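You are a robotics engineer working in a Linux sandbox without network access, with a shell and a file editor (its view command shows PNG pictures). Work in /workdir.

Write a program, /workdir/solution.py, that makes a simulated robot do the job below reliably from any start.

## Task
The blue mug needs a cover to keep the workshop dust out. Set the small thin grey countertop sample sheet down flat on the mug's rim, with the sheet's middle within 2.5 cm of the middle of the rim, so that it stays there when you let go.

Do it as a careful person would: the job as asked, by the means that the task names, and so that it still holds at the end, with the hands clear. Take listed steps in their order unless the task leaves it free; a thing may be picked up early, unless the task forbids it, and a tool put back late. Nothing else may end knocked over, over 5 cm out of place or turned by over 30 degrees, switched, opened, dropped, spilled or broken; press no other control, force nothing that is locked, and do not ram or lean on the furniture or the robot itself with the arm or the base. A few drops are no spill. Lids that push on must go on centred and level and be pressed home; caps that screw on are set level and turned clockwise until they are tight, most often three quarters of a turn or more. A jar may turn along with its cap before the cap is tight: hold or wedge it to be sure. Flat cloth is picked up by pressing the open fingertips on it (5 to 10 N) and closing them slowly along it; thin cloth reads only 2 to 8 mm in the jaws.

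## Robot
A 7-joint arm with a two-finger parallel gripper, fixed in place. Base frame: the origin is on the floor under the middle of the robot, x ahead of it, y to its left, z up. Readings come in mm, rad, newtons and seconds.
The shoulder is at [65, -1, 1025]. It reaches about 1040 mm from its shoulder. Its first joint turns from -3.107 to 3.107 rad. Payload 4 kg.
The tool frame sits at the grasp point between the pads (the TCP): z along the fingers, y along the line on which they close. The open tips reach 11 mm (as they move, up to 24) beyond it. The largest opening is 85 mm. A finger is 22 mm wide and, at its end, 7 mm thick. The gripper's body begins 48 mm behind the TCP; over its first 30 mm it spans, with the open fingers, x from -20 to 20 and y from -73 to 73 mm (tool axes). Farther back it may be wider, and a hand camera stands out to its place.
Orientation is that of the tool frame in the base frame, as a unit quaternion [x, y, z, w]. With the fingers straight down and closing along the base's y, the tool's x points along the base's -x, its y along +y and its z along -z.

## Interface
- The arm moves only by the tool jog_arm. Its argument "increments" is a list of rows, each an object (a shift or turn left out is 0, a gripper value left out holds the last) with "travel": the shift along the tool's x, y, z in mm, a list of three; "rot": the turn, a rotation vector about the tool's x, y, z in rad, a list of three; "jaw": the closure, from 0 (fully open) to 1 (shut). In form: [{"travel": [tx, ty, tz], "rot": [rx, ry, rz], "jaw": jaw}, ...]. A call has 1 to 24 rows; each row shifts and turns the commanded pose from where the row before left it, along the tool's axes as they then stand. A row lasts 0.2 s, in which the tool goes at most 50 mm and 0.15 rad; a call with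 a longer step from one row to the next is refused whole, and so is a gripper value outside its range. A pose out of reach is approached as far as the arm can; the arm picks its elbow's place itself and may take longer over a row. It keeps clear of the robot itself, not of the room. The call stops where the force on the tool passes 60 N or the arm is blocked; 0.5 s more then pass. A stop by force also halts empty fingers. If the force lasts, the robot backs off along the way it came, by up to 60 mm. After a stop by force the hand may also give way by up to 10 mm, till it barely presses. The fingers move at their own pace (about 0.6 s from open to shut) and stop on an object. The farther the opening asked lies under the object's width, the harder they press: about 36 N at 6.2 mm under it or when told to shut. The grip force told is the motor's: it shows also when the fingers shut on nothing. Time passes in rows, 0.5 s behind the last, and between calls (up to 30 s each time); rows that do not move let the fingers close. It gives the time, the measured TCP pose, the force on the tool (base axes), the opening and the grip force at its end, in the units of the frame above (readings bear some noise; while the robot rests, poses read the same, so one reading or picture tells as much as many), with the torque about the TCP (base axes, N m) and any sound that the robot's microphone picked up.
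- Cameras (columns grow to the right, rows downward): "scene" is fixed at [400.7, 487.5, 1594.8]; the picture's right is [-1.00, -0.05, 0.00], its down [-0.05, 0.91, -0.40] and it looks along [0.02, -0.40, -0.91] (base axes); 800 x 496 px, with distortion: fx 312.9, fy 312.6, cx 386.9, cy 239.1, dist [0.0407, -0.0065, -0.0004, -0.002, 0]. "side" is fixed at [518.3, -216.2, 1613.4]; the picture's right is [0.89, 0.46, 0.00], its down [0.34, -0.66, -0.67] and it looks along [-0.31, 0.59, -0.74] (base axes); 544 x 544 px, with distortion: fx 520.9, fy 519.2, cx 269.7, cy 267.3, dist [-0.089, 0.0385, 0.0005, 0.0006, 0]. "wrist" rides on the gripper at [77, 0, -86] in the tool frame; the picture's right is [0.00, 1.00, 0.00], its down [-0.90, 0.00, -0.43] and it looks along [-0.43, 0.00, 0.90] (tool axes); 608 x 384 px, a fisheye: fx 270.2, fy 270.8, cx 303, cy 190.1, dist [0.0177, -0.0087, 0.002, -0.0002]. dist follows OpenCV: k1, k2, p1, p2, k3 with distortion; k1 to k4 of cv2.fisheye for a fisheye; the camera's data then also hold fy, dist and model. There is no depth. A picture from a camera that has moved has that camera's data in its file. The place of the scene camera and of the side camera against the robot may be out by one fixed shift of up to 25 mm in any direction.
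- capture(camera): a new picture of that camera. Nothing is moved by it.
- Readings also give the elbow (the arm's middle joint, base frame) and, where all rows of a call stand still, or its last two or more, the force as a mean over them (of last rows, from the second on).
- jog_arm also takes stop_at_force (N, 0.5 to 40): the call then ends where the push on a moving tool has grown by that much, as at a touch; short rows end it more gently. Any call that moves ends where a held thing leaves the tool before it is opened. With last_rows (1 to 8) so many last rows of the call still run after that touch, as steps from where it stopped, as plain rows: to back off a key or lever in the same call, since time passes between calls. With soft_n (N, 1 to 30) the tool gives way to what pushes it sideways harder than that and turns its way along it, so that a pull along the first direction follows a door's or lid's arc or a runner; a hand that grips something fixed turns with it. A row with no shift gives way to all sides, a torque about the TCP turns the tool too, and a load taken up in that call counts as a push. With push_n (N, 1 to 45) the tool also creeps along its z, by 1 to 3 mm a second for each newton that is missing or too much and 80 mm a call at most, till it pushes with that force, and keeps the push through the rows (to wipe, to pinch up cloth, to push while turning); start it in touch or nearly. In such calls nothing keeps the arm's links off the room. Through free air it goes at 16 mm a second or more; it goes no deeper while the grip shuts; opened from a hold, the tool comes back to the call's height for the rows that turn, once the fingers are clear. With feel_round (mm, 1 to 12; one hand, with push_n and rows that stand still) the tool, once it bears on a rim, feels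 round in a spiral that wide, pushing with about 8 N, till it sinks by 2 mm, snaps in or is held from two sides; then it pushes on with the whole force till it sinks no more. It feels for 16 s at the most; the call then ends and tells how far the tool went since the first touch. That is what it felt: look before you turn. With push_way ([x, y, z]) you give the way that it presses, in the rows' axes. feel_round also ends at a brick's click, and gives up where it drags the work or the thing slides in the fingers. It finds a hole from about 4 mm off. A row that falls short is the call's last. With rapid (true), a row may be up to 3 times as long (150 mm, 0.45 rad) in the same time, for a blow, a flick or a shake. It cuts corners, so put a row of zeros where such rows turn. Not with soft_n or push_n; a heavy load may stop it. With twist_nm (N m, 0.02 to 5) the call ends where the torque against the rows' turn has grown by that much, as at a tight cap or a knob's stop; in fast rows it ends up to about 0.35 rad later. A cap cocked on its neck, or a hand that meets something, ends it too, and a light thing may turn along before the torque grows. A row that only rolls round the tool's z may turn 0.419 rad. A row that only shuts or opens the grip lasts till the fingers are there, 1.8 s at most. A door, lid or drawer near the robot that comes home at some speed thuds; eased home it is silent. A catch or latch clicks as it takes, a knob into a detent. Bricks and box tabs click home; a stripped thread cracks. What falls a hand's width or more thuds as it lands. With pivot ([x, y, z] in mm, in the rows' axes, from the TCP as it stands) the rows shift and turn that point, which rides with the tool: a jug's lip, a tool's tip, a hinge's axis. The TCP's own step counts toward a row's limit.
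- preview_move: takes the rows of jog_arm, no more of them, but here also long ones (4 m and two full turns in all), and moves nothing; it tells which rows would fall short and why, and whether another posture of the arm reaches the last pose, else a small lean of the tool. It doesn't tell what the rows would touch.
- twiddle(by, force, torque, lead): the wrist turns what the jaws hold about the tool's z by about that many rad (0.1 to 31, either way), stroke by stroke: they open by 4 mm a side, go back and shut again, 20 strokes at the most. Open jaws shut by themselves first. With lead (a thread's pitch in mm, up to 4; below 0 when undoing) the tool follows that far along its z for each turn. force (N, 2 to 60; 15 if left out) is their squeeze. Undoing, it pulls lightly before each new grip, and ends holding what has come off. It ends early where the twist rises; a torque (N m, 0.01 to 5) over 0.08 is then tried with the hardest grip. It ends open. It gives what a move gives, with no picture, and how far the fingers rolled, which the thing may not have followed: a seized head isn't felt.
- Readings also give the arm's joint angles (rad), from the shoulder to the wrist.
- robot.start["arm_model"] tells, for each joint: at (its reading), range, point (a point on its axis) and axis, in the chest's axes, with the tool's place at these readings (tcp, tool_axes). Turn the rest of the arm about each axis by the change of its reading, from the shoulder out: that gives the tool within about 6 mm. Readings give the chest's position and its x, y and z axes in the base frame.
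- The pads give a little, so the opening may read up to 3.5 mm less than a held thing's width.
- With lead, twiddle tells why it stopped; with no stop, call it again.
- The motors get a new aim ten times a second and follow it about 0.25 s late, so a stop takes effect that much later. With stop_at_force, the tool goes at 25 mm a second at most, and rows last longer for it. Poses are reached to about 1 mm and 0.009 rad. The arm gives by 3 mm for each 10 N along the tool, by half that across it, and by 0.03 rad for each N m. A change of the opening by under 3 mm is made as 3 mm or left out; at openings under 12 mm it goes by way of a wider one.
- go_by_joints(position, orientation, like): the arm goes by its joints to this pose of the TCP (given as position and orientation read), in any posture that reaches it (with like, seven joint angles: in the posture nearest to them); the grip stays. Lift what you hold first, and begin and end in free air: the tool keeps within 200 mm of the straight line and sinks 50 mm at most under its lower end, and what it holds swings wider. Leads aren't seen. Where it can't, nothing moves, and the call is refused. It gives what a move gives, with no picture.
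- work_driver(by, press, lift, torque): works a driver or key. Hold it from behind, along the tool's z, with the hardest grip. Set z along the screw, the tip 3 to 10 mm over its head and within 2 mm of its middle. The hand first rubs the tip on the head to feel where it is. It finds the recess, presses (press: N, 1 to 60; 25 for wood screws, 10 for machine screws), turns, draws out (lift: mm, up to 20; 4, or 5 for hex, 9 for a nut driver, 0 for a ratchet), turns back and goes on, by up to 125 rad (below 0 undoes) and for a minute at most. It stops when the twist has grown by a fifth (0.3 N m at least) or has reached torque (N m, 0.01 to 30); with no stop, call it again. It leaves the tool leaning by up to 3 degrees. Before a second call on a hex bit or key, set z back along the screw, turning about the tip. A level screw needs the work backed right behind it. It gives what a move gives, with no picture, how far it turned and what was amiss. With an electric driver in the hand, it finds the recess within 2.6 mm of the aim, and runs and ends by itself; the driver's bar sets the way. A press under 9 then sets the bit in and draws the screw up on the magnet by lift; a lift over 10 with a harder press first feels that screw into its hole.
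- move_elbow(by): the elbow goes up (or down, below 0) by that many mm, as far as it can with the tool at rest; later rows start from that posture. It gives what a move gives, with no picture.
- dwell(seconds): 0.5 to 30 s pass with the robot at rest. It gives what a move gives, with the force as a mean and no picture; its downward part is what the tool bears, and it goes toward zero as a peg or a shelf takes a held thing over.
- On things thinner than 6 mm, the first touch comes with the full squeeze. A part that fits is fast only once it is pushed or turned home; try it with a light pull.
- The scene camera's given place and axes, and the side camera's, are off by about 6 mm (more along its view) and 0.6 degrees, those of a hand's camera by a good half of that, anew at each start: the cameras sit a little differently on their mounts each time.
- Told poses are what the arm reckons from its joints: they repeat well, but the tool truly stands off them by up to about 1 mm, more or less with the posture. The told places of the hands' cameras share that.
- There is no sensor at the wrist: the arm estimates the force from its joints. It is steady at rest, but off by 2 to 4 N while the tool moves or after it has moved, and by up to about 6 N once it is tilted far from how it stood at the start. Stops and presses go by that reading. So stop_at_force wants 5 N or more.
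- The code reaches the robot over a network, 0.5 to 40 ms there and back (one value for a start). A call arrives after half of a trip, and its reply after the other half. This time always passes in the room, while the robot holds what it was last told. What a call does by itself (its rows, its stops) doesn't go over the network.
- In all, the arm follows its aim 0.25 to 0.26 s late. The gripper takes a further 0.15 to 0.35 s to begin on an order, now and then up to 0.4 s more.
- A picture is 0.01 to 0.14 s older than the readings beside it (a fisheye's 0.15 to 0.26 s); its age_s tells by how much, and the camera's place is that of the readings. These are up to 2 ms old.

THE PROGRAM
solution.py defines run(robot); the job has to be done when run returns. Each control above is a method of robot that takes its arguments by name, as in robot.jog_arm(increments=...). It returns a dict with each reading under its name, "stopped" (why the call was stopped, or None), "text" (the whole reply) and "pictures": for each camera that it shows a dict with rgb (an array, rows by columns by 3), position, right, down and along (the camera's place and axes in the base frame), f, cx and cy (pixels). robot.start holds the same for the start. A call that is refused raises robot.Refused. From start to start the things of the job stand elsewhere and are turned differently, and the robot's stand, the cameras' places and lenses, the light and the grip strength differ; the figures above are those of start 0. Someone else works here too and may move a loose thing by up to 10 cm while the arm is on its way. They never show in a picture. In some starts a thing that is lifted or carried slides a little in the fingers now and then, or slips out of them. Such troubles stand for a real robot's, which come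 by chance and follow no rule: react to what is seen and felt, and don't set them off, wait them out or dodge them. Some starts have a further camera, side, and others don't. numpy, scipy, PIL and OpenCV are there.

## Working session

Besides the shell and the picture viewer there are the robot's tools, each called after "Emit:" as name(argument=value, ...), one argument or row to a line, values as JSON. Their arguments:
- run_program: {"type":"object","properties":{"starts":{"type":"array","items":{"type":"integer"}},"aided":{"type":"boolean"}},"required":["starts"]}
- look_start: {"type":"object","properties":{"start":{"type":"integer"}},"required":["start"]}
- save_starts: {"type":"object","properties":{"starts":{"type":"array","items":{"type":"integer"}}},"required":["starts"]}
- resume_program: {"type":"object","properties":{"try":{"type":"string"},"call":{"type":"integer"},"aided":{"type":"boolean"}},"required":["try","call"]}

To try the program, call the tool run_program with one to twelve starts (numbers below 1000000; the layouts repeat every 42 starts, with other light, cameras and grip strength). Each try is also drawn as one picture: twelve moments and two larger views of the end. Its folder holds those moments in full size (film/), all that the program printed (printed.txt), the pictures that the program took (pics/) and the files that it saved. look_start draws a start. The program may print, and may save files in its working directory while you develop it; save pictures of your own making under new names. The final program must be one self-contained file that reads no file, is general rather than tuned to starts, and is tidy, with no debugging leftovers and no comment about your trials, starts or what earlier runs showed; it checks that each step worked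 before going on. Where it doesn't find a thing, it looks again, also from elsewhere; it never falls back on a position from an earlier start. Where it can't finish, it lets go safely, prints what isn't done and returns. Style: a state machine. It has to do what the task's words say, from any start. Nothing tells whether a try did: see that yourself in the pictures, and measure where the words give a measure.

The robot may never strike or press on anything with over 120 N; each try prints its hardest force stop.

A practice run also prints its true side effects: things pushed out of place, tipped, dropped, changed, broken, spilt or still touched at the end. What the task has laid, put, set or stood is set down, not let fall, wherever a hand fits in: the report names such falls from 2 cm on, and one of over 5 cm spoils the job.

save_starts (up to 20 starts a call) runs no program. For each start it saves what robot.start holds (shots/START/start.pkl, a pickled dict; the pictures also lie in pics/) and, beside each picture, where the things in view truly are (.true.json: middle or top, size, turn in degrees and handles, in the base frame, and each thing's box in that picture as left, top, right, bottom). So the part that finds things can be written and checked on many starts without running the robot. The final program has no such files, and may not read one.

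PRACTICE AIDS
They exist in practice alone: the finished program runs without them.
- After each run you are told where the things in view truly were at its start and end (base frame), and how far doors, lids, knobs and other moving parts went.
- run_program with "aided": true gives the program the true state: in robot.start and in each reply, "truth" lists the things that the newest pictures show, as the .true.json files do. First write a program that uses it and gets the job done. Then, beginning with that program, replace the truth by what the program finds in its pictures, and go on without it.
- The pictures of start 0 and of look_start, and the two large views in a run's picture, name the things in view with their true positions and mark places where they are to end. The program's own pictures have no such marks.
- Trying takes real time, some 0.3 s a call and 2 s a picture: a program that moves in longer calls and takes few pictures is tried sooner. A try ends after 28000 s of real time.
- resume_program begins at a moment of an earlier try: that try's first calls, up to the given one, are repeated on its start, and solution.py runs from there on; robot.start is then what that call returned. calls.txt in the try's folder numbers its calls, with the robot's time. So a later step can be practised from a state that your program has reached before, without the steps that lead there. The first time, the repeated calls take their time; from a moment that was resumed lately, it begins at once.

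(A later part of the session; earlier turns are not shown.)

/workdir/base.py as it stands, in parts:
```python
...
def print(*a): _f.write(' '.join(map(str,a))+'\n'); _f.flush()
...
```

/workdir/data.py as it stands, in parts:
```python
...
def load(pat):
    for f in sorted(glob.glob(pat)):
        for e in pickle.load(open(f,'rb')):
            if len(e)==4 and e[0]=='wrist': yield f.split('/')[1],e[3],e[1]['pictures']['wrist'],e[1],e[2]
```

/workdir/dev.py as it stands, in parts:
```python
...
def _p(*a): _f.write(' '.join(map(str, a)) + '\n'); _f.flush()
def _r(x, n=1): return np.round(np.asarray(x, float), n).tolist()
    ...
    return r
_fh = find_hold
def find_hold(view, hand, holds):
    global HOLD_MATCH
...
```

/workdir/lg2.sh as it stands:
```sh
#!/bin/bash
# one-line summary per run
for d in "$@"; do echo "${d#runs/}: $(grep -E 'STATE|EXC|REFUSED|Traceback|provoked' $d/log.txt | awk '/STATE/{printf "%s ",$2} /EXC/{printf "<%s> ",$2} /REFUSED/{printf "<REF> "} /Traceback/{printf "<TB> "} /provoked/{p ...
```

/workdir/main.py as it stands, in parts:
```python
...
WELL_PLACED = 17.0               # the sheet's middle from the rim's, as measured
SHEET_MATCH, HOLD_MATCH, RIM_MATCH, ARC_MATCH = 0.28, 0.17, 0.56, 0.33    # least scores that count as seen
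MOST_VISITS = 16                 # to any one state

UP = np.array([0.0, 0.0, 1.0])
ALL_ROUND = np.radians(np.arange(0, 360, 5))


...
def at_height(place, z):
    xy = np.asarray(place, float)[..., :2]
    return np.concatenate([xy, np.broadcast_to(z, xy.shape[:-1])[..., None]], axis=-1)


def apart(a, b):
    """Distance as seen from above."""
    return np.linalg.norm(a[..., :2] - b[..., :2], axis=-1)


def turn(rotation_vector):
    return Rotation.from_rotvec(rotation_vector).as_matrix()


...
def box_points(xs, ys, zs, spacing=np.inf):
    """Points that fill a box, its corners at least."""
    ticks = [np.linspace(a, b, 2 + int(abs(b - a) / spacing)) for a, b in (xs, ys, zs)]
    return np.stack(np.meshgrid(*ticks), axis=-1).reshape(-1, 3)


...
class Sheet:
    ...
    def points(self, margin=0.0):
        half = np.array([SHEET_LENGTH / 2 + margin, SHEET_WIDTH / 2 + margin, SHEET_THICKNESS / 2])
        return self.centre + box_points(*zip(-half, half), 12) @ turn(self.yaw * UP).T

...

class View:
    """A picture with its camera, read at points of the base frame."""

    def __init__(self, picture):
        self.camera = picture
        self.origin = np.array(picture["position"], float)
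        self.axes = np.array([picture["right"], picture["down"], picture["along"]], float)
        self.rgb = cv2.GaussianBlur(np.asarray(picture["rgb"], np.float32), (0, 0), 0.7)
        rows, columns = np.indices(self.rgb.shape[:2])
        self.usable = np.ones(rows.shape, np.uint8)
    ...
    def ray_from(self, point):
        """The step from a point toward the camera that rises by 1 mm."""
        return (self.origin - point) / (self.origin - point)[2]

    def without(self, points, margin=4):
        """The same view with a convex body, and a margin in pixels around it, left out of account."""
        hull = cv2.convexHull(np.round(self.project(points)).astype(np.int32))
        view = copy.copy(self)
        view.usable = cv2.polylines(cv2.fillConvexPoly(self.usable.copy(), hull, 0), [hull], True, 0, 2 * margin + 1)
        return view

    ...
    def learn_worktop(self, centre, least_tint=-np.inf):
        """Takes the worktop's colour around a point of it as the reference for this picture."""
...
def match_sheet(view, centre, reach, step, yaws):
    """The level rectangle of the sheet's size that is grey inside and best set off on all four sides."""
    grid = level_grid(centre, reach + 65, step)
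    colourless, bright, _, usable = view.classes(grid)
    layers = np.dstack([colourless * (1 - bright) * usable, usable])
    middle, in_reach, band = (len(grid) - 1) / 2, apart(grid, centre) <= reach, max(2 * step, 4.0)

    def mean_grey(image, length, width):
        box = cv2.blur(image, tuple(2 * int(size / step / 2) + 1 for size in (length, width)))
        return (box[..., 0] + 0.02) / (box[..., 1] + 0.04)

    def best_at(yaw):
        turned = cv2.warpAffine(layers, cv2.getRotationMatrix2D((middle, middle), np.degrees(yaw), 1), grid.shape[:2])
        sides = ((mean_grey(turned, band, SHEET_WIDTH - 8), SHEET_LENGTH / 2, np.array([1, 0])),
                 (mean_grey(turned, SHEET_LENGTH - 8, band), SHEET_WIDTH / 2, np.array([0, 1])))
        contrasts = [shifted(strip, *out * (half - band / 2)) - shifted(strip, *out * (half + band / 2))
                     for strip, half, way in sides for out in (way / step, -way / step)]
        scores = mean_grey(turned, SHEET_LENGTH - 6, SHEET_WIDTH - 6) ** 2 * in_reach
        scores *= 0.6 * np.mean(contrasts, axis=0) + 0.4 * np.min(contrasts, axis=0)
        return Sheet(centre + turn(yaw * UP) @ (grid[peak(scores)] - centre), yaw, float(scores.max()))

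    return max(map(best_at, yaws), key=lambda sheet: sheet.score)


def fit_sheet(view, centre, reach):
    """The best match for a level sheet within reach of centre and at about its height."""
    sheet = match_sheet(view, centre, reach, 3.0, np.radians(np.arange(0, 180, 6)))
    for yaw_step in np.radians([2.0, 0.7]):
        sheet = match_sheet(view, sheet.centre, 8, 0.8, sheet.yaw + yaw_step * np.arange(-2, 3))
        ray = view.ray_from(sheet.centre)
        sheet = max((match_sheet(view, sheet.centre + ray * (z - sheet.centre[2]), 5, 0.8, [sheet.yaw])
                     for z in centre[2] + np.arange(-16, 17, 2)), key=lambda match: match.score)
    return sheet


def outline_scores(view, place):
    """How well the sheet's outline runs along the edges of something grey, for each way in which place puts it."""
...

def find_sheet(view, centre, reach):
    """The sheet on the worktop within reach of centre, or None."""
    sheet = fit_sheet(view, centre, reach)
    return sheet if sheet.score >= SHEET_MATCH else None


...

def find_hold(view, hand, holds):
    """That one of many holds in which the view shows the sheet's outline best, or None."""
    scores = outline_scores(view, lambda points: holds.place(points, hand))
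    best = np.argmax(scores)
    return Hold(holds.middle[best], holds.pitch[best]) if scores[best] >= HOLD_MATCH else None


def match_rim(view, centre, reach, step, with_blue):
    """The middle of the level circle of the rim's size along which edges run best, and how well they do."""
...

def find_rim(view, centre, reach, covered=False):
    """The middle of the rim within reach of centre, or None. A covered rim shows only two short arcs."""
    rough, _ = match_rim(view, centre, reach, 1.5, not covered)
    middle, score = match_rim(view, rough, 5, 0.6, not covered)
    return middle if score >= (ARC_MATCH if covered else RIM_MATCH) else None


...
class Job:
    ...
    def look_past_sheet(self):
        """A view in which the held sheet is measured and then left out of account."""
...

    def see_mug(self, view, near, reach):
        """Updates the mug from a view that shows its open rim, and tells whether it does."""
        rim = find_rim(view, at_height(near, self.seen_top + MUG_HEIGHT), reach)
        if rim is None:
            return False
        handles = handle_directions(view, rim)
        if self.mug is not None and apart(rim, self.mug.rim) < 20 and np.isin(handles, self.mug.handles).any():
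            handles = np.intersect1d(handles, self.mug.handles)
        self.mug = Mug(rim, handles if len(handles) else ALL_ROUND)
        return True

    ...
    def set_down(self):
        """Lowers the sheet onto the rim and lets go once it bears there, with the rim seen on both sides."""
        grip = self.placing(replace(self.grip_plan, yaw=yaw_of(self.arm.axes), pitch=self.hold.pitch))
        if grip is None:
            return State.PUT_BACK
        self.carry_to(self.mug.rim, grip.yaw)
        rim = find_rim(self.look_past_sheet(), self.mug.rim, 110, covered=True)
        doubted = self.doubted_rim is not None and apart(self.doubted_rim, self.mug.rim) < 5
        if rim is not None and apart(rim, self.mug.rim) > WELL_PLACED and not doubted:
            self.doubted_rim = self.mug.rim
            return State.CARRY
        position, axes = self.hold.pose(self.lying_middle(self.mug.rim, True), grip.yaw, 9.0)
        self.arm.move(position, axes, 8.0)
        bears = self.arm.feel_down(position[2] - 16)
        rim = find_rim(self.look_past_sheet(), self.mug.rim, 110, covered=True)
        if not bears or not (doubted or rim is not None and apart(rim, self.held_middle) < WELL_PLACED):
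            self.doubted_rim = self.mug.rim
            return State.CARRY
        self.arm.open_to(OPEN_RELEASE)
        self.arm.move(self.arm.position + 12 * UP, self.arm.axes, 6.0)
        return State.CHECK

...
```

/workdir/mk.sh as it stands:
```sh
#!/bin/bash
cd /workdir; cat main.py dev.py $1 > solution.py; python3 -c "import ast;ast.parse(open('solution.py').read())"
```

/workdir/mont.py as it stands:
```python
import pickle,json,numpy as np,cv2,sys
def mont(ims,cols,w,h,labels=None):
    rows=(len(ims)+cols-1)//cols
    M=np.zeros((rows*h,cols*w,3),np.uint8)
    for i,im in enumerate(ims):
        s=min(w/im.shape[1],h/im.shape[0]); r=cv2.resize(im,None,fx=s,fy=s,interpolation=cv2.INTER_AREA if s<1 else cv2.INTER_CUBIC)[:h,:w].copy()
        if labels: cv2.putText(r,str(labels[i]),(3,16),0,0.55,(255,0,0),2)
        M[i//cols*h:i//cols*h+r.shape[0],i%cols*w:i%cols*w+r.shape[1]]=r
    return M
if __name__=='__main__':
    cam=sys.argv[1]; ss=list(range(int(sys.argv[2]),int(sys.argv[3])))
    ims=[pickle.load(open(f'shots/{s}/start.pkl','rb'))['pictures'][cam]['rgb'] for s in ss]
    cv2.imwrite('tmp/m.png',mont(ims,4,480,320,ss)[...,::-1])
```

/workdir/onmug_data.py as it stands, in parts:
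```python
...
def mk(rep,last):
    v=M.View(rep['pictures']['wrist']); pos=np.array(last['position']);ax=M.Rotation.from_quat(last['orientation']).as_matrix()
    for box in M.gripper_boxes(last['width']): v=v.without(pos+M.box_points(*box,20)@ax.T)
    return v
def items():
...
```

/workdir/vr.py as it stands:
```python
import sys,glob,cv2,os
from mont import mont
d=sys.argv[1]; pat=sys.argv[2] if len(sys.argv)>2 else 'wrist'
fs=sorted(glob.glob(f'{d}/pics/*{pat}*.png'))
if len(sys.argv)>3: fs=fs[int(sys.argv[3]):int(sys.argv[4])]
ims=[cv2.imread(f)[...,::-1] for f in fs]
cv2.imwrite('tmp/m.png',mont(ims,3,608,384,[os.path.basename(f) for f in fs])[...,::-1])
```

View /workdir/tmp/m.png

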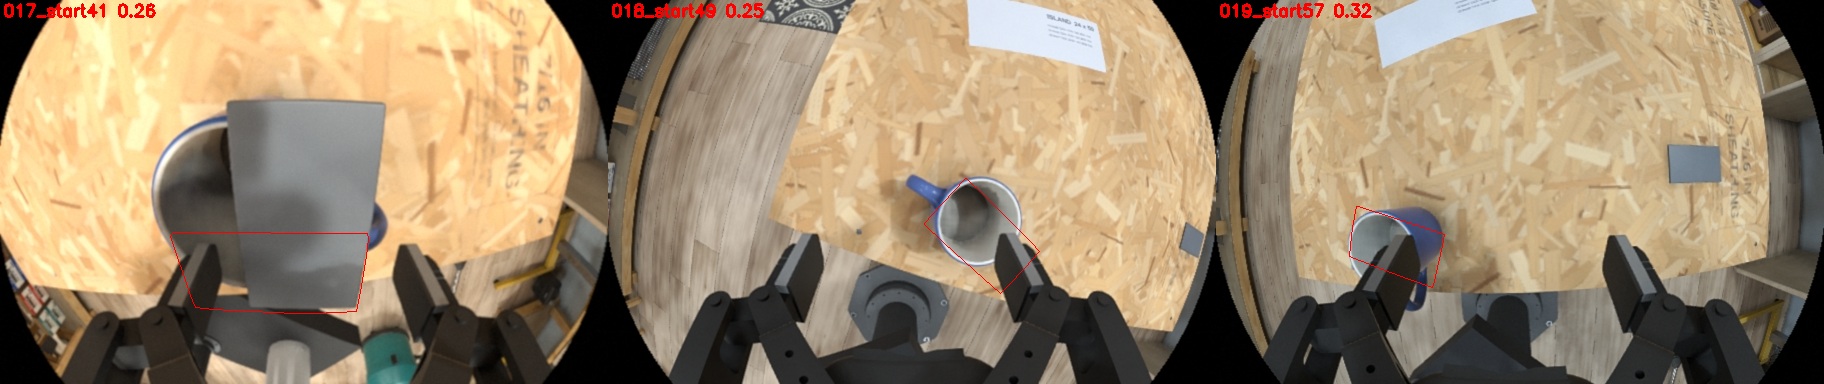

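```bash
cd /workdir && python3 - <<'E'
s=open('main.py').read()
def rep(a,b):
    global s
    assert s.count(a)==1,(a,s.count(a))
    s=s.replace(a,b)
rep('''def fit_sheet(view, centre, reach):
    """The best match for a level sheet within reach of centre and at about its height."""
    sheet = match_sheet(view, centre, reach, 3.0, np.radians(np.arange(0, 180, 6)))
''','''def fit_sheet(view, centre, reach, yaws):
    """The best match for a level sheet within reach of centre, at about its height and near one of the yaws."""
    sheet = match_sheet(view, centre, reach, 3.0, yaws)
''')
a=s.index('def find_sheet(view'); b=s.index('def find_hold(')
s=s[:a]+'''def fit_outline(view, rough, z):
    """The rough match, moved to where its outline shows best at about height z, and scored by both tests."""
    shifts = box_points((-4, 4), (-4, 4), z - rough.centre[2] + np.array([-10, 10]), 1.0)
    middles = rough.centre + shifts @ np.array([[1.0, 0.0, 0.0], [0.0, 1.0, 0.0], view.ray_from(rough.centre)])

    def best_at(yaw):
        scores = outline_scores(view, lambda points: middles[:, None] + points @ turn(yaw * UP).T)
        return Sheet(middles[np.argmax(scores)], yaw, (rough.score + scores.max()) / 2)

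    return best_of(map(best_at, rough.yaw + np.radians(np.arange(-3, 4))))


def find_sheet(view, centre, reach):
    """The sheet on the worktop within reach of centre, or None."""
    sheet = fit_sheet(view, centre, reach, HALF_ROUND)
    return sheet if sheet.score >= SHEET_MATCH else None


def find_cover(view, centre, reach):
    """The sheet on the mug within reach of centre, or None. Much is grey behind it, so its outline counts too."""
    rough = (fit_sheet(view, centre, reach, yaws) for yaws in np.split(HALF_ROUND, 3))
    sheet = best_of(fit_outline(view, match, centre[2]) for match in rough)
    return sheet if sheet.score >= COVER_MATCH and find_rim(view, centre, reach) is None else None


'''+s[b:]
rep('''    return max(map(best_at, yaws), key=lambda sheet: sheet.score)
''','''    return best_of(map(best_at, yaws))
''')
rep('''        sheet = max((match_sheet(view, sheet.centre + ray * (z - sheet.centre[2]), 5, 0.8, [sheet.yaw])
                     for z in centre[2] + np.arange(-16, 17, 2)), key=lambda match: match.score)
''','''        sheet = best_of(match_sheet(view, sheet.centre + ray * (z - sheet.centre[2]), 5, 0.8, [sheet.yaw])
                        for z in centre[2] + np.arange(-16, 17, 2))
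''')
rep('''class View:
''','''def best_of(matches):
    return max(matches, key=lambda match: match.score)


class View:
''')
rep('''SHEET_MATCH, HOLD_MATCH, RIM_MATCH, ARC_MATCH = 0.28, 0.17, 0.56, 0.33    # least scores that count as seen
''','''SHEET_MATCH, COVER_MATCH, HOLD_MATCH = 0.28, 0.3, 0.17    # least scores at which the sheet counts as seen
RIM_MATCH, ARC_MATCH = 0.56, 0.33                         # and the rim, open or covered
''')
rep('''ALL_ROUND = np.radians(np.arange(0, 360, 5))
''','''ALL_ROUND, HALF_ROUND = np.radians(np.arange(0, 360, 5)), np.radians(np.arange(0, 180, 6))
''')
open('main.py','w').write(s)
E
cat > onmug_ev2.py <<'E'
import sys,pickle,numpy as np,time
import main as M
from onmug_data import *
M.COVER_MATCH=-9
out=[]
for k,(d,i,st,rep,last,rim,s) in enumerate(items()):
    if k%2!=int(sys.argv[1]): continue
    if s is None and (st not in('find_mug',)): continue
    v=mk(rep,last); v.learn_worktop(M.at_height(v.origin,rim[2]-95))
    M.RIM_MATCH=9
    t=time.process_time(); x=M.find_cover(v,rim+5*M.UP,60); t=time.process_time()-t
    _,op=M.match_rim(v,M.match_rim(v,rim+5*M.UP,60,1.5,True)[0],5,.6,True)
    vv=v.without(x.points(),3); c=x.centre-2*M.UP
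    r,sc=M.match_rim(vv,M.match_rim(vv,c,45,1.5,False)[0],5,.6,False)
    rel=np.linalg.norm(((x.centre-r)-(np.array(s['centre'],float)-rim))[:2]) if s else np.nan
    R=[round(float(x.score),2),round(float(x.centre[2]-rim[2]-2),1),round(float(sc),2),round(float(rel),1),round(float(op),2)]
    out.append((d[5:],i,st,s is not None,round(float(M.apart(v.origin,rim))),*R,round(t,2)))
pickle.dump(out,open(f'tmp/onmug{sys.argv[1]}.pkl','wb'))
E
(OMP_NUM_THREADS=1 timeout 560 python3 onmug_ev2.py 0 & OMP_NUM_THREADS=1 timeout 560 python3 onmug_ev2.py 1; wait); python3 - <<'E'
import pickle,numpy as np
o=sum([pickle.load(open(f'/workdir/tmp/onmug{i}.pkl','rb')) for i in (0,1)],[])
P=[r for r in o if r[3] and r[4]<150];N=[r for r in o if not r[3]]
q=lambda a:np.nanpercentile(a,[0,2,10,50,90,98,100]).round(2)
print(len(P),len(N))
for j,m in enumerate('both dz arc rel open time'.split()): print('pos',m,q([r[5+j] for r in P]))
print('neg',q([r[5] for r in N]),q([r[9] for r in N]))
for r in sorted(N,key=lambda r:-r[5])[:4]: print(r)
for r in sorted([r for r in N if r[9]<.56],key=lambda r:-r[5])[:3]: print(r)
for r in sorted(P,key=lambda r:r[5])[:5]: print(r)
E
```

```text
103 307
pos both [0.33 0.4  0.44 0.5  0.57 0.58 0.6 ]
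pos dz [-7.  -5.1 -2.2  3.5 11.1 12.  13. ]
pos arc [0.66 0.69 0.74 0.77 0.79 0.8  0.8 ]
pos rel [0.3  0.5  0.92 1.6  2.6  3.2  3.8 ]
pos open [0.   0.06 0.35 0.41 0.45 0.48 0.5 ]
pos time [0.67 0.67 0.72 0.78 0.82 0.86 0.87]
neg [0.   0.   0.1  0.13 0.2  0.24 0.32] [0.   0.   0.5  0.8  0.84 0.85 0.86]
('019_start57', 10, 'find_mug', False, 143, 0.32, -0.3, 0.37, nan, 0.46, 0.73)
('016_start20', 3, 'find_mug', False, 99, 0.31, 9.2, 0.22, nan, 0.78, 0.79)
('013_start2', 2, 'find_mug', False, 134, 0.26, 11.1, 0.15, nan, 0.77, 0.8)
('018_start44', 4, 'find_mug', False, 79, 0.25, 4.4, 0.14, nan, 0.82, 0.75)
('019_start57', 10, 'find_mug', False, 143, 0.32, -0.3, 0.37, nan, 0.46, 0.73)
('016_start12', 3, 'find_mug', False, 59, 0.21, -4.1, 0.65, nan, 0.26, 0.77)
('014_start12', 3, 'find_mug', False, 60, 0.21, -0.3, 0.76, nan, 0.39, 0.81)
('021_start120', 18, 'find_mug', True, 22, 0.33, -1.3, 0.77, 2.4, 0.38, 0.67)
('013_start12', 19, 'find_mug', True, 12, 0.4, 5.4, 0.7, 2.2, 0.38, 0.79)
('013_start12', 20, 'check', True, 12, 0.4, 5.4, 0.7, 1.6, 0.39, 0.73)
('013_start7', 13, 'check', True, 48, 0.4, 10.1, 0.77, 2.7, 0.41, 0.78)
('018_start44', 15, 'check', True, 14, 0.42, 1.6, 0.8, 1.7, 0.41, 0.79)
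```

```bash
cd /workdir && python3 - <<'E'
s=open('main.py').read()
def rep(a,b,n=1):
    global s
    assert s.count(a)==n,(a,s.count(a))
    s=s.replace(a,b)
rep('''def find_rim(view, centre, reach, covered=False):
    """The middle of the rim within reach of centre, or None. A covered rim shows only two short arcs."""
    rough, _ = match_rim(view, centre, reach, 1.5, not covered)
    middle, score = match_rim(view, rough, 5, 0.6, not covered)
    return middle if score >= (ARC_MATCH if covered else RIM_MATCH) else None
''','''def find_rim(view, centre, reach, covered=False, least=RIM_MATCH):
    """The middle of the rim within reach of centre, or None. A covered rim shows only arcs, and little blue."""
    rough, _ = match_rim(view, centre, reach, 1.5, not covered)
    middle, score = match_rim(view, rough, 5, 0.6, not covered)
    return middle if score >= least else None
''')
rep("find_rim(self.look_past_sheet(), self.mug.rim, 110, covered=True)","self.rim_under_sheet()",2)
rep('''    def see_mug(self, view, near, reach):''','''    def rim_under_sheet(self):
        """The middle of the rim, from what the held sheet and the fingers leave in view of it, or None."""
        return find_rim(self.look_past_sheet(), self.mug.rim, 110, covered=True, least=ARC_MATCH)

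    def see_mug(self, view, near, reach):''')
rep("# and the rim, open or covered","# and the rim, in free view or past the hand")
open('main.py','w').write(s)
d=open('dev.py').read()
d=d.replace("_fh = find_hold\n","""_fo = fit_outline
def fit_outline(view, rough, z):
    s = _fo(view, rough, z)
    if s.score > .22: _p('     cover', _r(s.centre), '%.1f' % np.degrees(s.yaw), 'score %.2f' % s.score)
    return s
_fh = find_hold
""")
open('dev.py','w').write(d)
E
awk 'length>120{print FILENAME": "FNR": "length}' main.py; ./mk.sh
```

```text
(no output)
```

Emit:
run_program(
  starts=[120,106,124,125,126,127,128,129,130,131,132,133],
)

```text
start 120: the program ran to its end; ended at 64 s after 48 calls; force stops 0; side effects: none; picture: runs/022_start120/film.png
truly, at the start (base frame, mm): countertop sample middle [377.0, 310.0, 891.0], turned -45.0 degrees; mug middle [186.0, 404.0, 936.0], turned -13.0 degrees; cut list middle [431.0, 613.0, 889.0], its own corners [[307.0, 625.0, 889.0], [510.0, 517.0, 889.0], [555.0, 601.0, 889.0], [352.0, 708.0, 889.0]], 100% lying open
truly, at the end (base frame, mm): countertop sample middle [173.0, 408.0, 986.0], turned 64.0 degrees; mug middle [186.0, 404.0, 936.0], turned -13.0 degrees; cut list middle [431.0, 613.0, 889.0], its own corners [[307.0, 625.0, 889.0], [510.0, 517.0, 889.0], [555.0, 601.0, 889.0], [352.0, 708.0, 889.0]], 100% lying open

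start 106: the program ran to its end; ended at 77 s after 59 calls; force stops 0; side effects: none; picture: runs/022_start106/film.png
truly, at the start (base frame, mm): countertop sample middle [612.0, 55.0, 891.0], turned -45.0 degrees; mug middle [508.0, 126.0, 936.0], turned 119.0 degrees
truly, at the end (base frame, mm): countertop sample middle [517.0, 112.0, 986.0], turned 58.0 degrees; mug middle [508.0, 126.0, 936.0], turned 119.0 degrees
truly, parts that move: island near top drawer slides from 0 (shut) to 420 (open) mm: 0 at the start, 0 to 0 on the way, 0 at the end

start 124: the program ran to its end; ended at 186 s after 134 calls; force stops 0; side effects: none; picture: runs/022_start124/film.png
truly, at the start (base frame, mm): countertop sample middle [641.0, 297.0, 891.0], turned -45.0 degrees; mug middle [378.0, 463.0, 936.0], turned -22.0 degrees
truly, at the end (base frame, mm): countertop sample middle [364.0, 470.0, 986.0], turned 61.0 degrees; mug middle [378.0, 463.0, 936.0], turned -22.0 degrees; cut list middle [502.0, 613.0, 889.0], its own corners [[378.0, 625.0, 889.0], [581.0, 517.0, 889.0], [626.0, 601.0, 889.0], [423.0, 708.0, 889.0]], 100% lying open

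start 125: the program ran to its end; ended at 66 s after 49 calls; force stops 0; side effects: none; picture: runs/022_start125/film.png
truly, at the start (base frame, mm): countertop sample middle [585.0, 144.0, 891.0], turned -45.0 degrees; mug middle [481.0, 276.0, 936.0], turned -76.0 degrees
truly, at the end (base frame, mm): countertop sample middle [480.0, 291.0, 986.0], turned 36.0 degrees; mug middle [481.0, 276.0, 936.0], turned -76.0 degrees; cut list middle [502.0, 613.0, 889.0], its own corners [[378.0, 625.0, 889.0], [581.0, 517.0, 889.0], [626.0, 601.0, 889.0], [423.0, 708.0, 889.0]], 100% lying open

start 126: the program ran to its end; ended at 62 s after 47 calls; force stops 0; side effects: none; picture: runs/022_start126/film.png
truly, at the start (base frame, mm): countertop sample middle [486.0, 111.0, 891.0], turned -45.0 degrees; mug middle [256.0, 522.0, 936.0], turned 129.0 degrees
truly, at the end (base frame, mm): countertop sample middle [270.0, 508.0, 986.0], turned 28.0 degrees; mug middle [256.0, 522.0, 936.0], turned 129.0 degrees; cut list middle [537.0, 577.0, 889.0], its own corners [[414.0, 589.0, 889.0], [617.0, 481.0, 889.0], [661.0, 565.0, 889.0], [458.0, 673.0, 889.0]], 100% lying open

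start 127: the program ran to its end; ended at 64 s after 48 calls; force stops 0; side effects: none; picture: runs/022_start127/film.png
truly, at the start (base frame, mm): countertop sample middle [551.0, 237.0, 891.0], turned -45.0 degrees; mug middle [377.0, 306.0, 936.0], turned -74.0 degrees
truly, at the end (base frame, mm): countertop sample middle [374.0, 324.0, 986.0], turned 65.0 degrees; mug middle [377.0, 306.0, 936.0], turned -74.0 degrees; cut list middle [502.0, 542.0, 889.0], its own corners [[378.0, 554.0, 889.0], [581.0, 446.0, 889.0], [626.0, 530.0, 889.0], [423.0, 638.0, 889.0]], 100% lying open

start 128: the program ran to its end; ended at 65 s after 46 calls; force stops 0; side effects: none; picture: runs/022_start128/film.png
truly, at the start (base frame, mm): countertop sample middle [192.0, 372.0, 891.0], turned -45.0 degrees; mug middle [286.0, 427.0, 936.0], turned 95.0 degrees
truly, at the end (base frame, mm): countertop sample middle [286.0, 409.0, 986.0], turned 111.0 degrees; mug middle [286.0, 427.0, 936.0], turned 95.0 degrees; cut list middle [466.0, 577.0, 889.0], its own corners [[343.0, 589.0, 889.0], [546.0, 481.0, 889.0], [590.0, 565.0, 889.0], [387.0, 673.0, 889.0]], 100% lying open

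start 129: the program ran to its end; ended at 80 s after 58 calls; force stops 0; side effects: none; picture: runs/022_start129/film.png
truly, at the start (base frame, mm): countertop sample middle [470.0, 393.0, 891.0], turned -45.0 degrees; mug middle [282.0, 635.0, 936.0], turned 46.0 degrees
truly, at the end (base frame, mm): countertop sample middle [271.0, 622.0, 986.0], turned -128.0 degrees; mug middle [282.0, 635.0, 936.0], turned 46.0 degrees; cut list middle [502.0, 613.0, 889.0], its own corners [[378.0, 625.0, 889.0], [581.0, 517.0, 889.0], [626.0, 601.0, 889.0], [423.0, 708.0, 889.0]], 100% lying open

start 130: the program ran to its end; ended at 64 s after 48 calls; force stops 0; side effects: none; picture: runs/022_start130/film.png
truly, at the start (base frame, mm): countertop sample middle [368.0, 217.0, 891.0], turned -45.0 degrees; mug middle [342.0, 374.0, 936.0], turned 92.0 degrees
truly, at the end (base frame, mm): countertop sample middle [344.0, 354.0, 986.0], turned -172.0 degrees; mug middle [342.0, 374.0, 936.0], turned 92.0 degrees; cut list middle [502.0, 542.0, 889.0], its own corners [[378.0, 554.0, 889.0], [581.0, 446.0, 889.0], [626.0, 530.0, 889.0], [423.0, 638.0, 889.0]], 100% lying open

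start 131: the program ran to its end; ended at 83 s after 56 calls; force stops 0; side effects: none; picture: runs/022_start131/film.png
truly, at the start (base frame, mm): countertop sample middle [356.0, 274.0, 891.0], turned -45.0 degrees; mug middle [264.0, 481.0, 936.0], turned -22.0 degrees
truly, at the end (base frame, mm): countertop sample middle [250.0, 488.0, 986.0], turned -131.0 degrees; mug middle [264.0, 481.0, 936.0], turned -22.0 degrees; cut list middle [537.0, 577.0, 889.0], its own corners [[413.0, 589.0, 889.0], [616.0, 481.0, 889.0], [661.0, 565.0, 889.0], [458.0, 673.0, 889.0]], 100% lying open

start 132: the program ran to its end; ended at 95 s after 69 calls; force stops 0; side effects: none; picture: runs/022_start132/film.png
truly, at the start (base frame, mm): countertop sample middle [620.0, 371.0, 891.0], turned -45.0 degrees; mug middle [527.0, 316.0, 936.0], turned 49.0 degrees
truly, at the end (base frame, mm): countertop sample middle [519.0, 304.0, 986.0], turned -21.0 degrees; mug middle [527.0, 316.0, 936.0], turned 49.0 degrees; cut list middle [466.0, 648.0, 889.0], its own corners [[343.0, 660.0, 889.0], [546.0, 552.0, 889.0], [590.0, 636.0, 889.0], [387.0, 744.0, 889.0]], 100% lying open

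start 133: the program ran to its end; ended at 65 s after 49 calls; force stops 0; side effects: none; picture: runs/022_start133/film.png
truly, at the start (base frame, mm): countertop sample middle [752.0, 153.0, 891.0], turned -45.0 degrees; mug middle [327.0, 447.0, 936.0], turned 123.0 degrees
truly, at the end (base frame, mm): countertop sample middle [339.0, 430.0, 986.0], turned 56.0 degrees; mug middle [327.0, 447.0, 936.0], turned 123.0 degrees; cut list middle [573.0, 613.0, 889.0], its own corners [[449.0, 625.0, 889.0], [652.0, 517.0, 889.0], [696.0, 601.0, 889.0], [493.0, 708.0, 889.0]], 100% lying open
truly, parts that move: island near top drawer slides from 0 (shut) to 420 (open) mm: 0 at the start, 0 to 0 on the way, 0 at the end
```

```bash
cd /workdir && ./lg2.sh runs/022_*; grep -h "The sheet lies" runs/022_*/log.txt | awk '{printf "%s ",$7}'
```

```text
022_start106: F A G C S C S K  | 0m 
022_start120: F A G C S K  | 0m 
022_start124: F A G C <Slipped> R F A G C <Slipped> R F A G C <Slipped> R F A G C S K  | 0m 
022_start125: F A G C S K  | 0m 
022_start126: F A G C S K  | 0m 
022_start127: F A G C S K  | 0m 
022_start128: F A G C S K  | 0m 
022_start129: F A A G C S K  | 0m 
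022_start130: F A G C S K  | 0m 
022_start131: F A A G C S K  | 0m 
022_start132: F A drag R F A G C S K  | 0m 
022_start133: F A G C S K  | 0m 
1 4 2 4 2 2 2 1 2 2 3 2 
```

```bash
cd /workdir && python3 - <<'E'
import glob,re,numpy as np
for d in sorted(glob.glob('runs/01[3-69]_*')+glob.glob('runs/02*_*')):
    L=open(d+'/log.txt').read().split('\n')
    if any('provoked' in l for l in L): continue
    for k,l in enumerate(L):
        if 'EXC Slipped' in l:
            mv=[x for x in L[:k] if re.match(r'\s+#\d+ jog',x)][-2:]
            P=[np.array(eval(re.search(r' p (\[.*?\])',x)[1])) for x in mv]
            pre=[x for x in L[:k+2] if 'est top' in x][-1]
            pk=np.array(eval(re.search(r'sheet (\[.*?\])',pre)[1])); mug=np.array(eval(re.search(r'mug (\[.*?\])',pre)[1]))
            nxt=[i for i in range(k,len(L)) if L[i].startswith('STATE approach')]
            if not nxt: continue
            after=[x for x in L[k:nxt[0]] if 'est top' in x][-1]
            q=np.array(eval(re.search(r'sheet (\[.*?\])',after)[1]))
            print(d[5:],'h %3.0f->%3.0f'%(P[0][2]-908,P[1][2]-908),'moved %3.0f'%np.linalg.norm((P[1]-P[0])[:2]),'to mug %3.0f'%np.linalg.norm((P[1]-mug)[:2]),'landed from pickup %3.0f, from hand %3.0f, from mug %3.0f'%tuple(np.linalg.norm((q-x)[:2]) for x in (pk,P[1],mug)))
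E
```

```text
014_start10 h   2-> 14 moved   1 to mug 161 landed from pickup   0, from hand  21, from mug 149
015_start20 h   2-> 14 moved   3 to mug 530 landed from pickup   4, from hand  20, from mug 550
015_start29 h  14->111 moved   2 to mug 150 landed from pickup   4, from hand  18, from mug 134
015_start30 h  14-> 95 moved   2 to mug 210 landed from pickup   4, from hand  17, from mug 194
015_start30 h 110->111 moved   2 to mug 170 landed from pickup   2, from hand  21, from mug 190
015_start30 h 110->110 moved  65 to mug 196 landed from pickup  39, from hand  47, from mug 240
016_start11 h  14->101 moved   2 to mug 181 landed from pickup   4, from hand  18, from mug 200
016_start12 h   2-> 14 moved   1 to mug 171 landed from pickup   3, from hand  23, from mug 159
016_start20 h   2-> 14 moved   0 to mug 531 landed from pickup   4, from hand  18, from mug 548
016_start30 h 110->109 moved  37 to mug 229 landed from pickup   5, from hand  52, from mug 281
016_start30 h  15->112 moved   0 to mug 259 landed from pickup   1, from hand  21, from mug 279
020_start102 h  16-> 84 moved   0 to mug 225 landed from pickup  12, from hand  10, from mug 235
020_start106 h 106->101 moved   1 to mug  17 landed from pickup  92, from hand  25, from mug  23
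020_start109 h  18-> 87 moved   0 to mug 173 landed from pickup   2, from hand  18, from mug 178
020_start109 h   2-> 16 moved   1 to mug 170 landed from pickup   2, from hand  20, from mug 177
020_start111 h 112->113 moved  58 to mug 204 landed from pickup  44, from hand  32, from mug 235
021_start114 h  16-> 79 moved   1 to mug 212 landed from pickup   2, from hand  23, from mug 190
021_start114 h   2-> 17 moved   1 to mug 209 landed from pickup   1, from hand  21, from mug 188
021_start116 h   2-> 16 moved   0 to mug 602 landed from pickup   4, from hand  17, from mug 619
021_start116 h  18->114 moved   1 to mug 601 landed from pickup   2, from hand  18, from mug 619
022_start124 h 112->113 moved 113 to mug 196 landed from pickup  92, from hand  42, from mug 235
022_start124 h  17->112 moved   0 to mug 214 landed from pickup   4, from hand  23, from mug 236
022_start124 h 112->112 moved  34 to mug 182 landed from pickup  14, from hand  40, from mug 219
```

Emit:
run_program(
  starts=[134,135,136,137,138,139,140,141,1000,2001,3002,4003],
)

```text
start 134: the program ran to its end; ended at 70 s after 50 calls; force stops 0; side effects: none; picture: runs/023_start134/film.png
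truly, at the start (base frame, mm): countertop sample middle [508.0, 214.0, 891.0], turned -45.0 degrees; mug middle [402.0, 386.0, 936.0], turned -25.0 degrees
truly, at the end (base frame, mm): countertop sample middle [389.0, 392.0, 986.0], turned 34.0 degrees; mug middle [402.0, 386.0, 936.0], turned -25.0 degrees; cut list middle [502.0, 613.0, 889.0], its own corners [[378.0, 625.0, 889.0], [581.0, 517.0, 889.0], [626.0, 601.0, 889.0], [423.0, 708.0, 889.0]], 100% lying open

start 135: the program ran to its end; ended at 156 s after 108 calls; force stops 0; side effects: none; picture: runs/023_start135/film.png
truly, at the start (base frame, mm): countertop sample middle [562.0, 79.0, 891.0], turned -45.0 degrees; mug middle [394.0, 329.0, 936.0], turned 50.0 degrees
truly, at the end (base frame, mm): countertop sample middle [384.0, 313.0, 986.0], turned 36.0 degrees; mug middle [394.0, 329.0, 936.0], turned 50.0 degrees; cut list middle [466.0, 577.0, 889.0], its own corners [[343.0, 589.0, 889.0], [546.0, 481.0, 889.0], [590.0, 565.0, 889.0], [387.0, 673.0, 889.0]], 100% lying open

start 136: the program ran to its end; ended at 62 s after 50 calls; force stops 0; side effects: none; picture: runs/023_start136/film.png
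truly, at the start (base frame, mm): countertop sample middle [539.0, 399.0, 891.0], turned -45.0 degrees; mug middle [489.0, 272.0, 936.0], turned 111.0 degrees
truly, at the end (base frame, mm): countertop sample middle [496.0, 256.0, 986.0], turned -16.0 degrees; mug middle [489.0, 272.0, 936.0], turned 111.0 degrees; cut list middle [537.0, 648.0, 889.0], its own corners [[413.0, 660.0, 889.0], [616.0, 552.0, 889.0], [661.0, 636.0, 889.0], [458.0, 744.0, 889.0]], 100% lying open

start 137: the program ran to its end; ended at 61 s after 47 calls; force stops 0; side effects: none; picture: runs/023_start137/film.png
truly, at the start (base frame, mm): countertop sample middle [481.0, 335.0, 891.0], turned -45.0 degrees; mug middle [383.0, 519.0, 936.0], turned 51.0 degrees
truly, at the end (base frame, mm): countertop sample middle [374.0, 504.0, 986.0], turned 33.0 degrees; mug middle [383.0, 519.0, 936.0], turned 51.0 degrees; cut list middle [573.0, 613.0, 889.0], its own corners [[449.0, 625.0, 889.0], [652.0, 517.0, 889.0], [696.0, 601.0, 889.0], [493.0, 708.0, 889.0]], 100% lying open

start 138: the program ran to its end; ended at 72 s after 59 calls; force stops 0; side effects: none; picture: runs/023_start138/film.png
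truly, at the start (base frame, mm): countertop sample middle [438.0, 429.0, 891.0], turned -45.0 degrees; mug middle [324.0, 387.0, 936.0], turned -179.0 degrees
truly, at the end (base frame, mm): countertop sample middle [398.0, 308.0, 986.0], turned 160.0 degrees; mug middle [379.0, 306.0, 936.0], turned -176.0 degrees; cut list middle [467.0, 648.0, 889.0], its own corners [[343.0, 660.0, 889.0], [546.0, 552.0, 889.0], [591.0, 636.0, 889.0], [387.0, 744.0, 889.0]], 100% lying open

start 139: the program ran to its end; ended at 62 s after 48 calls; force stops 0; side effects: none; picture: runs/023_start139/film.png
truly, at the start (base frame, mm): countertop sample middle [409.0, 372.0, 891.0], turned -45.0 degrees; mug middle [218.0, 492.0, 936.0], turned 100.0 degrees
truly, at the end (base frame, mm): countertop sample middle [223.0, 475.0, 986.0], turned -120.0 degrees; mug middle [218.0, 492.0, 936.0], turned 100.0 degrees; cut list middle [466.0, 577.0, 889.0], its own corners [[343.0, 589.0, 889.0], [546.0, 481.0, 889.0], [590.0, 565.0, 889.0], [387.0, 673.0, 889.0]], 100% lying open

start 140: the program ran to its end; ended at 169 s after 121 calls; force stops 0; side effects: none; picture: runs/023_start140/film.png
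truly, at the start (base frame, mm): countertop sample middle [459.0, 398.0, 891.0], turned -45.0 degrees; mug middle [446.0, 299.0, 936.0], turned 139.0 degrees
truly, at the end (base frame, mm): countertop sample middle [408.0, 315.0, 986.0], turned 130.0 degrees; mug middle [395.0, 325.0, 936.0], turned 137.0 degrees; cut list middle [502.0, 613.0, 889.0], its own corners [[378.0, 625.0, 889.0], [581.0, 517.0, 889.0], [626.0, 601.0, 889.0], [423.0, 708.0, 889.0]], 100% lying open

start 141: the program ran to its end; ended at 110 s after 76 calls; force stops 0; side effects: none; picture: runs/023_start141/film.png
truly, at the start (base frame, mm): countertop sample middle [615.0, 177.0, 891.0], turned -45.0 degrees; mug middle [278.0, 373.0, 936.0], turned -122.0 degrees; cut list middle [537.0, 577.0, 889.0], its own corners [[413.0, 589.0, 889.0], [616.0, 481.0, 889.0], [661.0, 565.0, 889.0], [458.0, 673.0, 889.0]], 100% lying open
truly, at the end (base frame, mm): countertop sample middle [289.0, 389.0, 986.0], turned 58.0 degrees; mug middle [278.0, 373.0, 936.0], turned -122.0 degrees; cut list middle [537.0, 577.0, 889.0], its own corners [[413.0, 589.0, 889.0], [616.0, 481.0, 889.0], [661.0, 565.0, 889.0], [458.0, 673.0, 889.0]], 100% lying open

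start 1000: the program ran to its end; ended at 65 s after 49 calls; force stops 0; side effects: none; picture: runs/023_start1000/film.png
truly, at the start (base frame, mm): countertop sample middle [487.0, 332.0, 891.0], turned -45.0 degrees; mug middle [378.0, 476.0, 936.0], turned 167.0 degrees
truly, at the end (base frame, mm): countertop sample middle [399.0, 470.0, 986.0], turned 32.0 degrees; mug middle [379.0, 476.0, 936.0], turned 168.0 degrees; cut list middle [502.0, 612.0, 889.0], its own corners [[378.0, 624.0, 889.0], [581.0, 516.0, 889.0], [626.0, 600.0, 889.0], [423.0, 708.0, 889.0]], 100% lying open

start 2001: the program ran to its end; ended at 67 s after 48 calls; force stops 0; side effects: none; picture: runs/023_start2001/film.png
truly, at the start (base frame, mm): countertop sample middle [660.0, 250.0, 891.0], turned -45.0 degrees; mug middle [402.0, 340.0, 936.0], turned 75.0 degrees
truly, at the end (base frame, mm): countertop sample middle [398.0, 322.0, 986.0], turned 74.0 degrees; mug middle [402.0, 340.0, 936.0], turned 75.0 degrees; cut list middle [537.0, 648.0, 889.0], its own corners [[414.0, 660.0, 889.0], [617.0, 552.0, 889.0], [661.0, 636.0, 889.0], [458.0, 744.0, 889.0]], 100% lying open

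start 3002: the program ran to its end; ended at 77 s after 56 calls; force stops 0; side effects: none; picture: runs/023_start3002/film.png
truly, at the start (base frame, mm): countertop sample middle [602.0, 77.0, 891.0], turned -45.0 degrees; mug middle [227.0, 495.0, 936.0], turned 172.0 degrees
truly, at the end (base frame, mm): countertop sample middle [248.0, 493.0, 986.0], turned 44.0 degrees; mug middle [227.0, 495.0, 936.0], turned 172.0 degrees; cut list middle [573.0, 613.0, 889.0], its own corners [[449.0, 625.0, 889.0], [652.0, 517.0, 889.0], [696.0, 601.0, 889.0], [493.0, 708.0, 889.0]], 100% lying open

start 4003: the program ran to its end; ended at 60 s after 47 calls; force stops 0; side effects: none; picture: runs/023_start4003/film.png
truly, at the start (base frame, mm): countertop sample middle [409.0, 372.0, 891.0], turned -45.0 degrees; mug middle [218.0, 492.0, 936.0], turned 100.0 degrees; cut list middle [466.0, 577.0, 889.0], its own corners [[343.0, 589.0, 889.0], [546.0, 481.0, 889.0], [590.0, 565.0, 889.0], [387.0, 673.0, 889.0]], 100% lying open
truly, at the end (base frame, mm): countertop sample middle [224.0, 475.0, 986.0], turned -122.0 degrees; mug middle [218.0, 492.0, 936.0], turned 100.0 degrees; cut list middle [466.0, 577.0, 889.0], its own corners [[343.0, 589.0, 889.0], [546.0, 481.0, 889.0], [590.0, 565.0, 889.0], [387.0, 673.0, 889.0]], 100% lying open
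```

```bash
cd /workdir && ./lg2.sh runs/023_*; grep -h "The sheet lies" runs/023_*/log.txt | awk '{printf "%s ",$7}'
```

```text
023_start1000: F A G C S K  | 0m 
023_start134: F A G C S K  | 0m 
023_start135: F A G C <Slipped> R F A G C <Slipped> R F A G C S K  | 0m 
023_start136: F A G C S K  | 0m 
023_start137: F A G C S K  | 0m 
023_start138: F A G C C S K  | 0m 
023_start139: F A G C S K  | 0m 
023_start140: F A drag R F A drag R F A G C <Slipped> R F A G C S K  | 0m 
023_start141: F A G C <Slipped> R F A G C S K  | 0m 
023_start2001: F A G C S K  | 0m 
023_start3002: F A A G C S K  | 0m 
023_start4003: F A G C S K  | 0m 
4 3 2 1 3 2 2 2 1 2 2 2 
```

```bash
cd /workdir && grep -E "STATE|est top|rim \[.*score 0\.[6-9]|push_n|STOP" runs/023_start140/log.txt | cut -c1-170 | head -48; python3 vr.py runs/023_start140 wrist 3 12
```

```text
STATE find_mug
     rim [461.5, 290.6, 984.2] score 0.85 (True,)
   est top 889.2 None mug [461.5, 290.6, 984.2] n 3
STATE find_sheet
   est top 889.2 None mug [461.5, 290.6, 984.2] n 3 sheet [461.9, 400.7, 893.2] 135
STATE approach
   est top 889.2 None mug [461.5, 290.6, 984.2] n 3 sheet [461.9, 400.7, 893.2] 135
STATE drag
   #24 jog_arm 24 {'stop_at_force': 5.0} t 34.8 p [462.7, 401.1, 916.6] F [-0.2, 0.1, 0.3] w 0.0 gf 30.8 j [0.77, 0.72, -0.02, 1.23, 0.01, 1.19, -0.0] STOP stopped in row
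   #25 jog_arm 4 {'push_n': 6.0} t 36.2 p [491.2, 409.5, 916.5] F [-1.2, 0.3, 6.7] w 0.0 gf 27.8 j [0.75, 0.78, -0.02, 1.11, 0.01, 1.25, 0.02] 
   est top 889.2 None mug [461.5, 290.6, 984.2] n 3 sheet [491.0, 408.5, 893.2] 135
STATE recover
   est top 889.2 None mug [461.5, 290.6, 984.2] n 3 sheet [491.0, 408.5, 893.2] 135
STATE find_mug
     rim [411.0, 315.1, 984.2] score 0.63 (True,)
   est top 889.2 None mug [411.0, 315.1, 984.2] n 14 sheet [491.0, 408.5, 893.2] 135
STATE find_sheet
   est top 889.2 None mug [411.0, 315.1, 984.2] n 14 sheet [488.7, 408.3, 891.2] 135
STATE approach
   est top 889.2 None mug [411.0, 315.1, 984.2] n 14 sheet [488.7, 408.3, 891.2] 135
STATE drag
   #45 jog_arm 24 {'stop_at_force': 5.0} t 64.6 p [487.7, 409.2, 916.8] F [-0.2, -0.4, 0.0] w 0.0 gf 27.3 j [0.75, 0.77, -0.03, 1.12, 0.02, 1.25, -0.01] STOP stopped in r
   #46 jog_arm 4 {'push_n': 6.0} t 65.9 p [518.1, 409.0, 916.7] F [-2.6, 0.0, 6.6] w 0.0 gf 28.2 j [0.71, 0.83, -0.03, 1.0, 0.02, 1.31, 0.03] 
   est top 889.2 None mug [411.0, 315.1, 984.2] n 14 sheet [518.8, 408.4, 893.2] 135
STATE recover
   est top 889.2 None mug [411.0, 315.1, 984.2] n 14 sheet [518.8, 408.4, 893.2] 135
STATE find_mug
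     rim [410.1, 315.8, 984.2] score 0.84 (True,)
   est top 889.2 None mug [410.1, 315.8, 984.2] n 2 sheet [518.8, 408.4, 893.2] 135
STATE find_sheet
   est top 889.2 None mug [410.1, 315.8, 984.2] n 2 sheet [519.8, 407.9, 891.2] 135
STATE approach
     rim [411.9, 312.1, 984.2] score 0.86 (True,)
   est top 887.2 None mug [411.9, 312.1, 984.2] n 2 sheet [519.0, 404.3, 889.2] 135 grip 315 0 20
STATE grip
   #69 jog_arm 16 {'stop_at_force': 5.0} t 99.2 p [505.2, 417.3, 905.4] F [-0.9, -1.0, 5.9] w 69.4 gf 3.1 j [0.86, 0.83, 0.24, 1.05, -0.18, 1.27, -1.42] STOP stopped in r
   est top 887.2 888.7 mug [411.9, 312.1, 984.2] n 2 sheet [518.7, 403.5, 891.2] 135 grip 315 0 20
STATE carry
   #76 jog_arm 5  t 106.7 p [505.2, 417.8, 982.6] F [-0.7, 0.7, -0.1] w 47.6 gf 1.1 j [0.85, 0.78, 0.24, 0.9, -0.17, 1.47, -1.44] STOP stopped in row 4: the held thing le
   est top 887.2 888.7 mug [411.9, 312.1, 984.2] n 2 sheet [518.7, 403.5, 891.2] 135 grip 315 0 20
STATE recover
   est top 887.2 888.7 mug [411.9, 312.1, 984.2] n 2 sheet [518.7, 403.5, 891.2] 135 grip 315 0 20
STATE find_mug
     rim [409.8, 315.6, 982.2] score 0.84 (True,)
   est top 887.2 888.7 mug [409.8, 315.6, 982.2] n 2 sheet [518.7, 403.5, 891.2] 135 grip 315 0 20
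STATE find_sheet
   est top 887.2 888.7 mug [409.8, 315.6, 982.2] n 2 sheet [520.5, 409.7, 891.2] 135 grip 315 0 20
STATE approach
```

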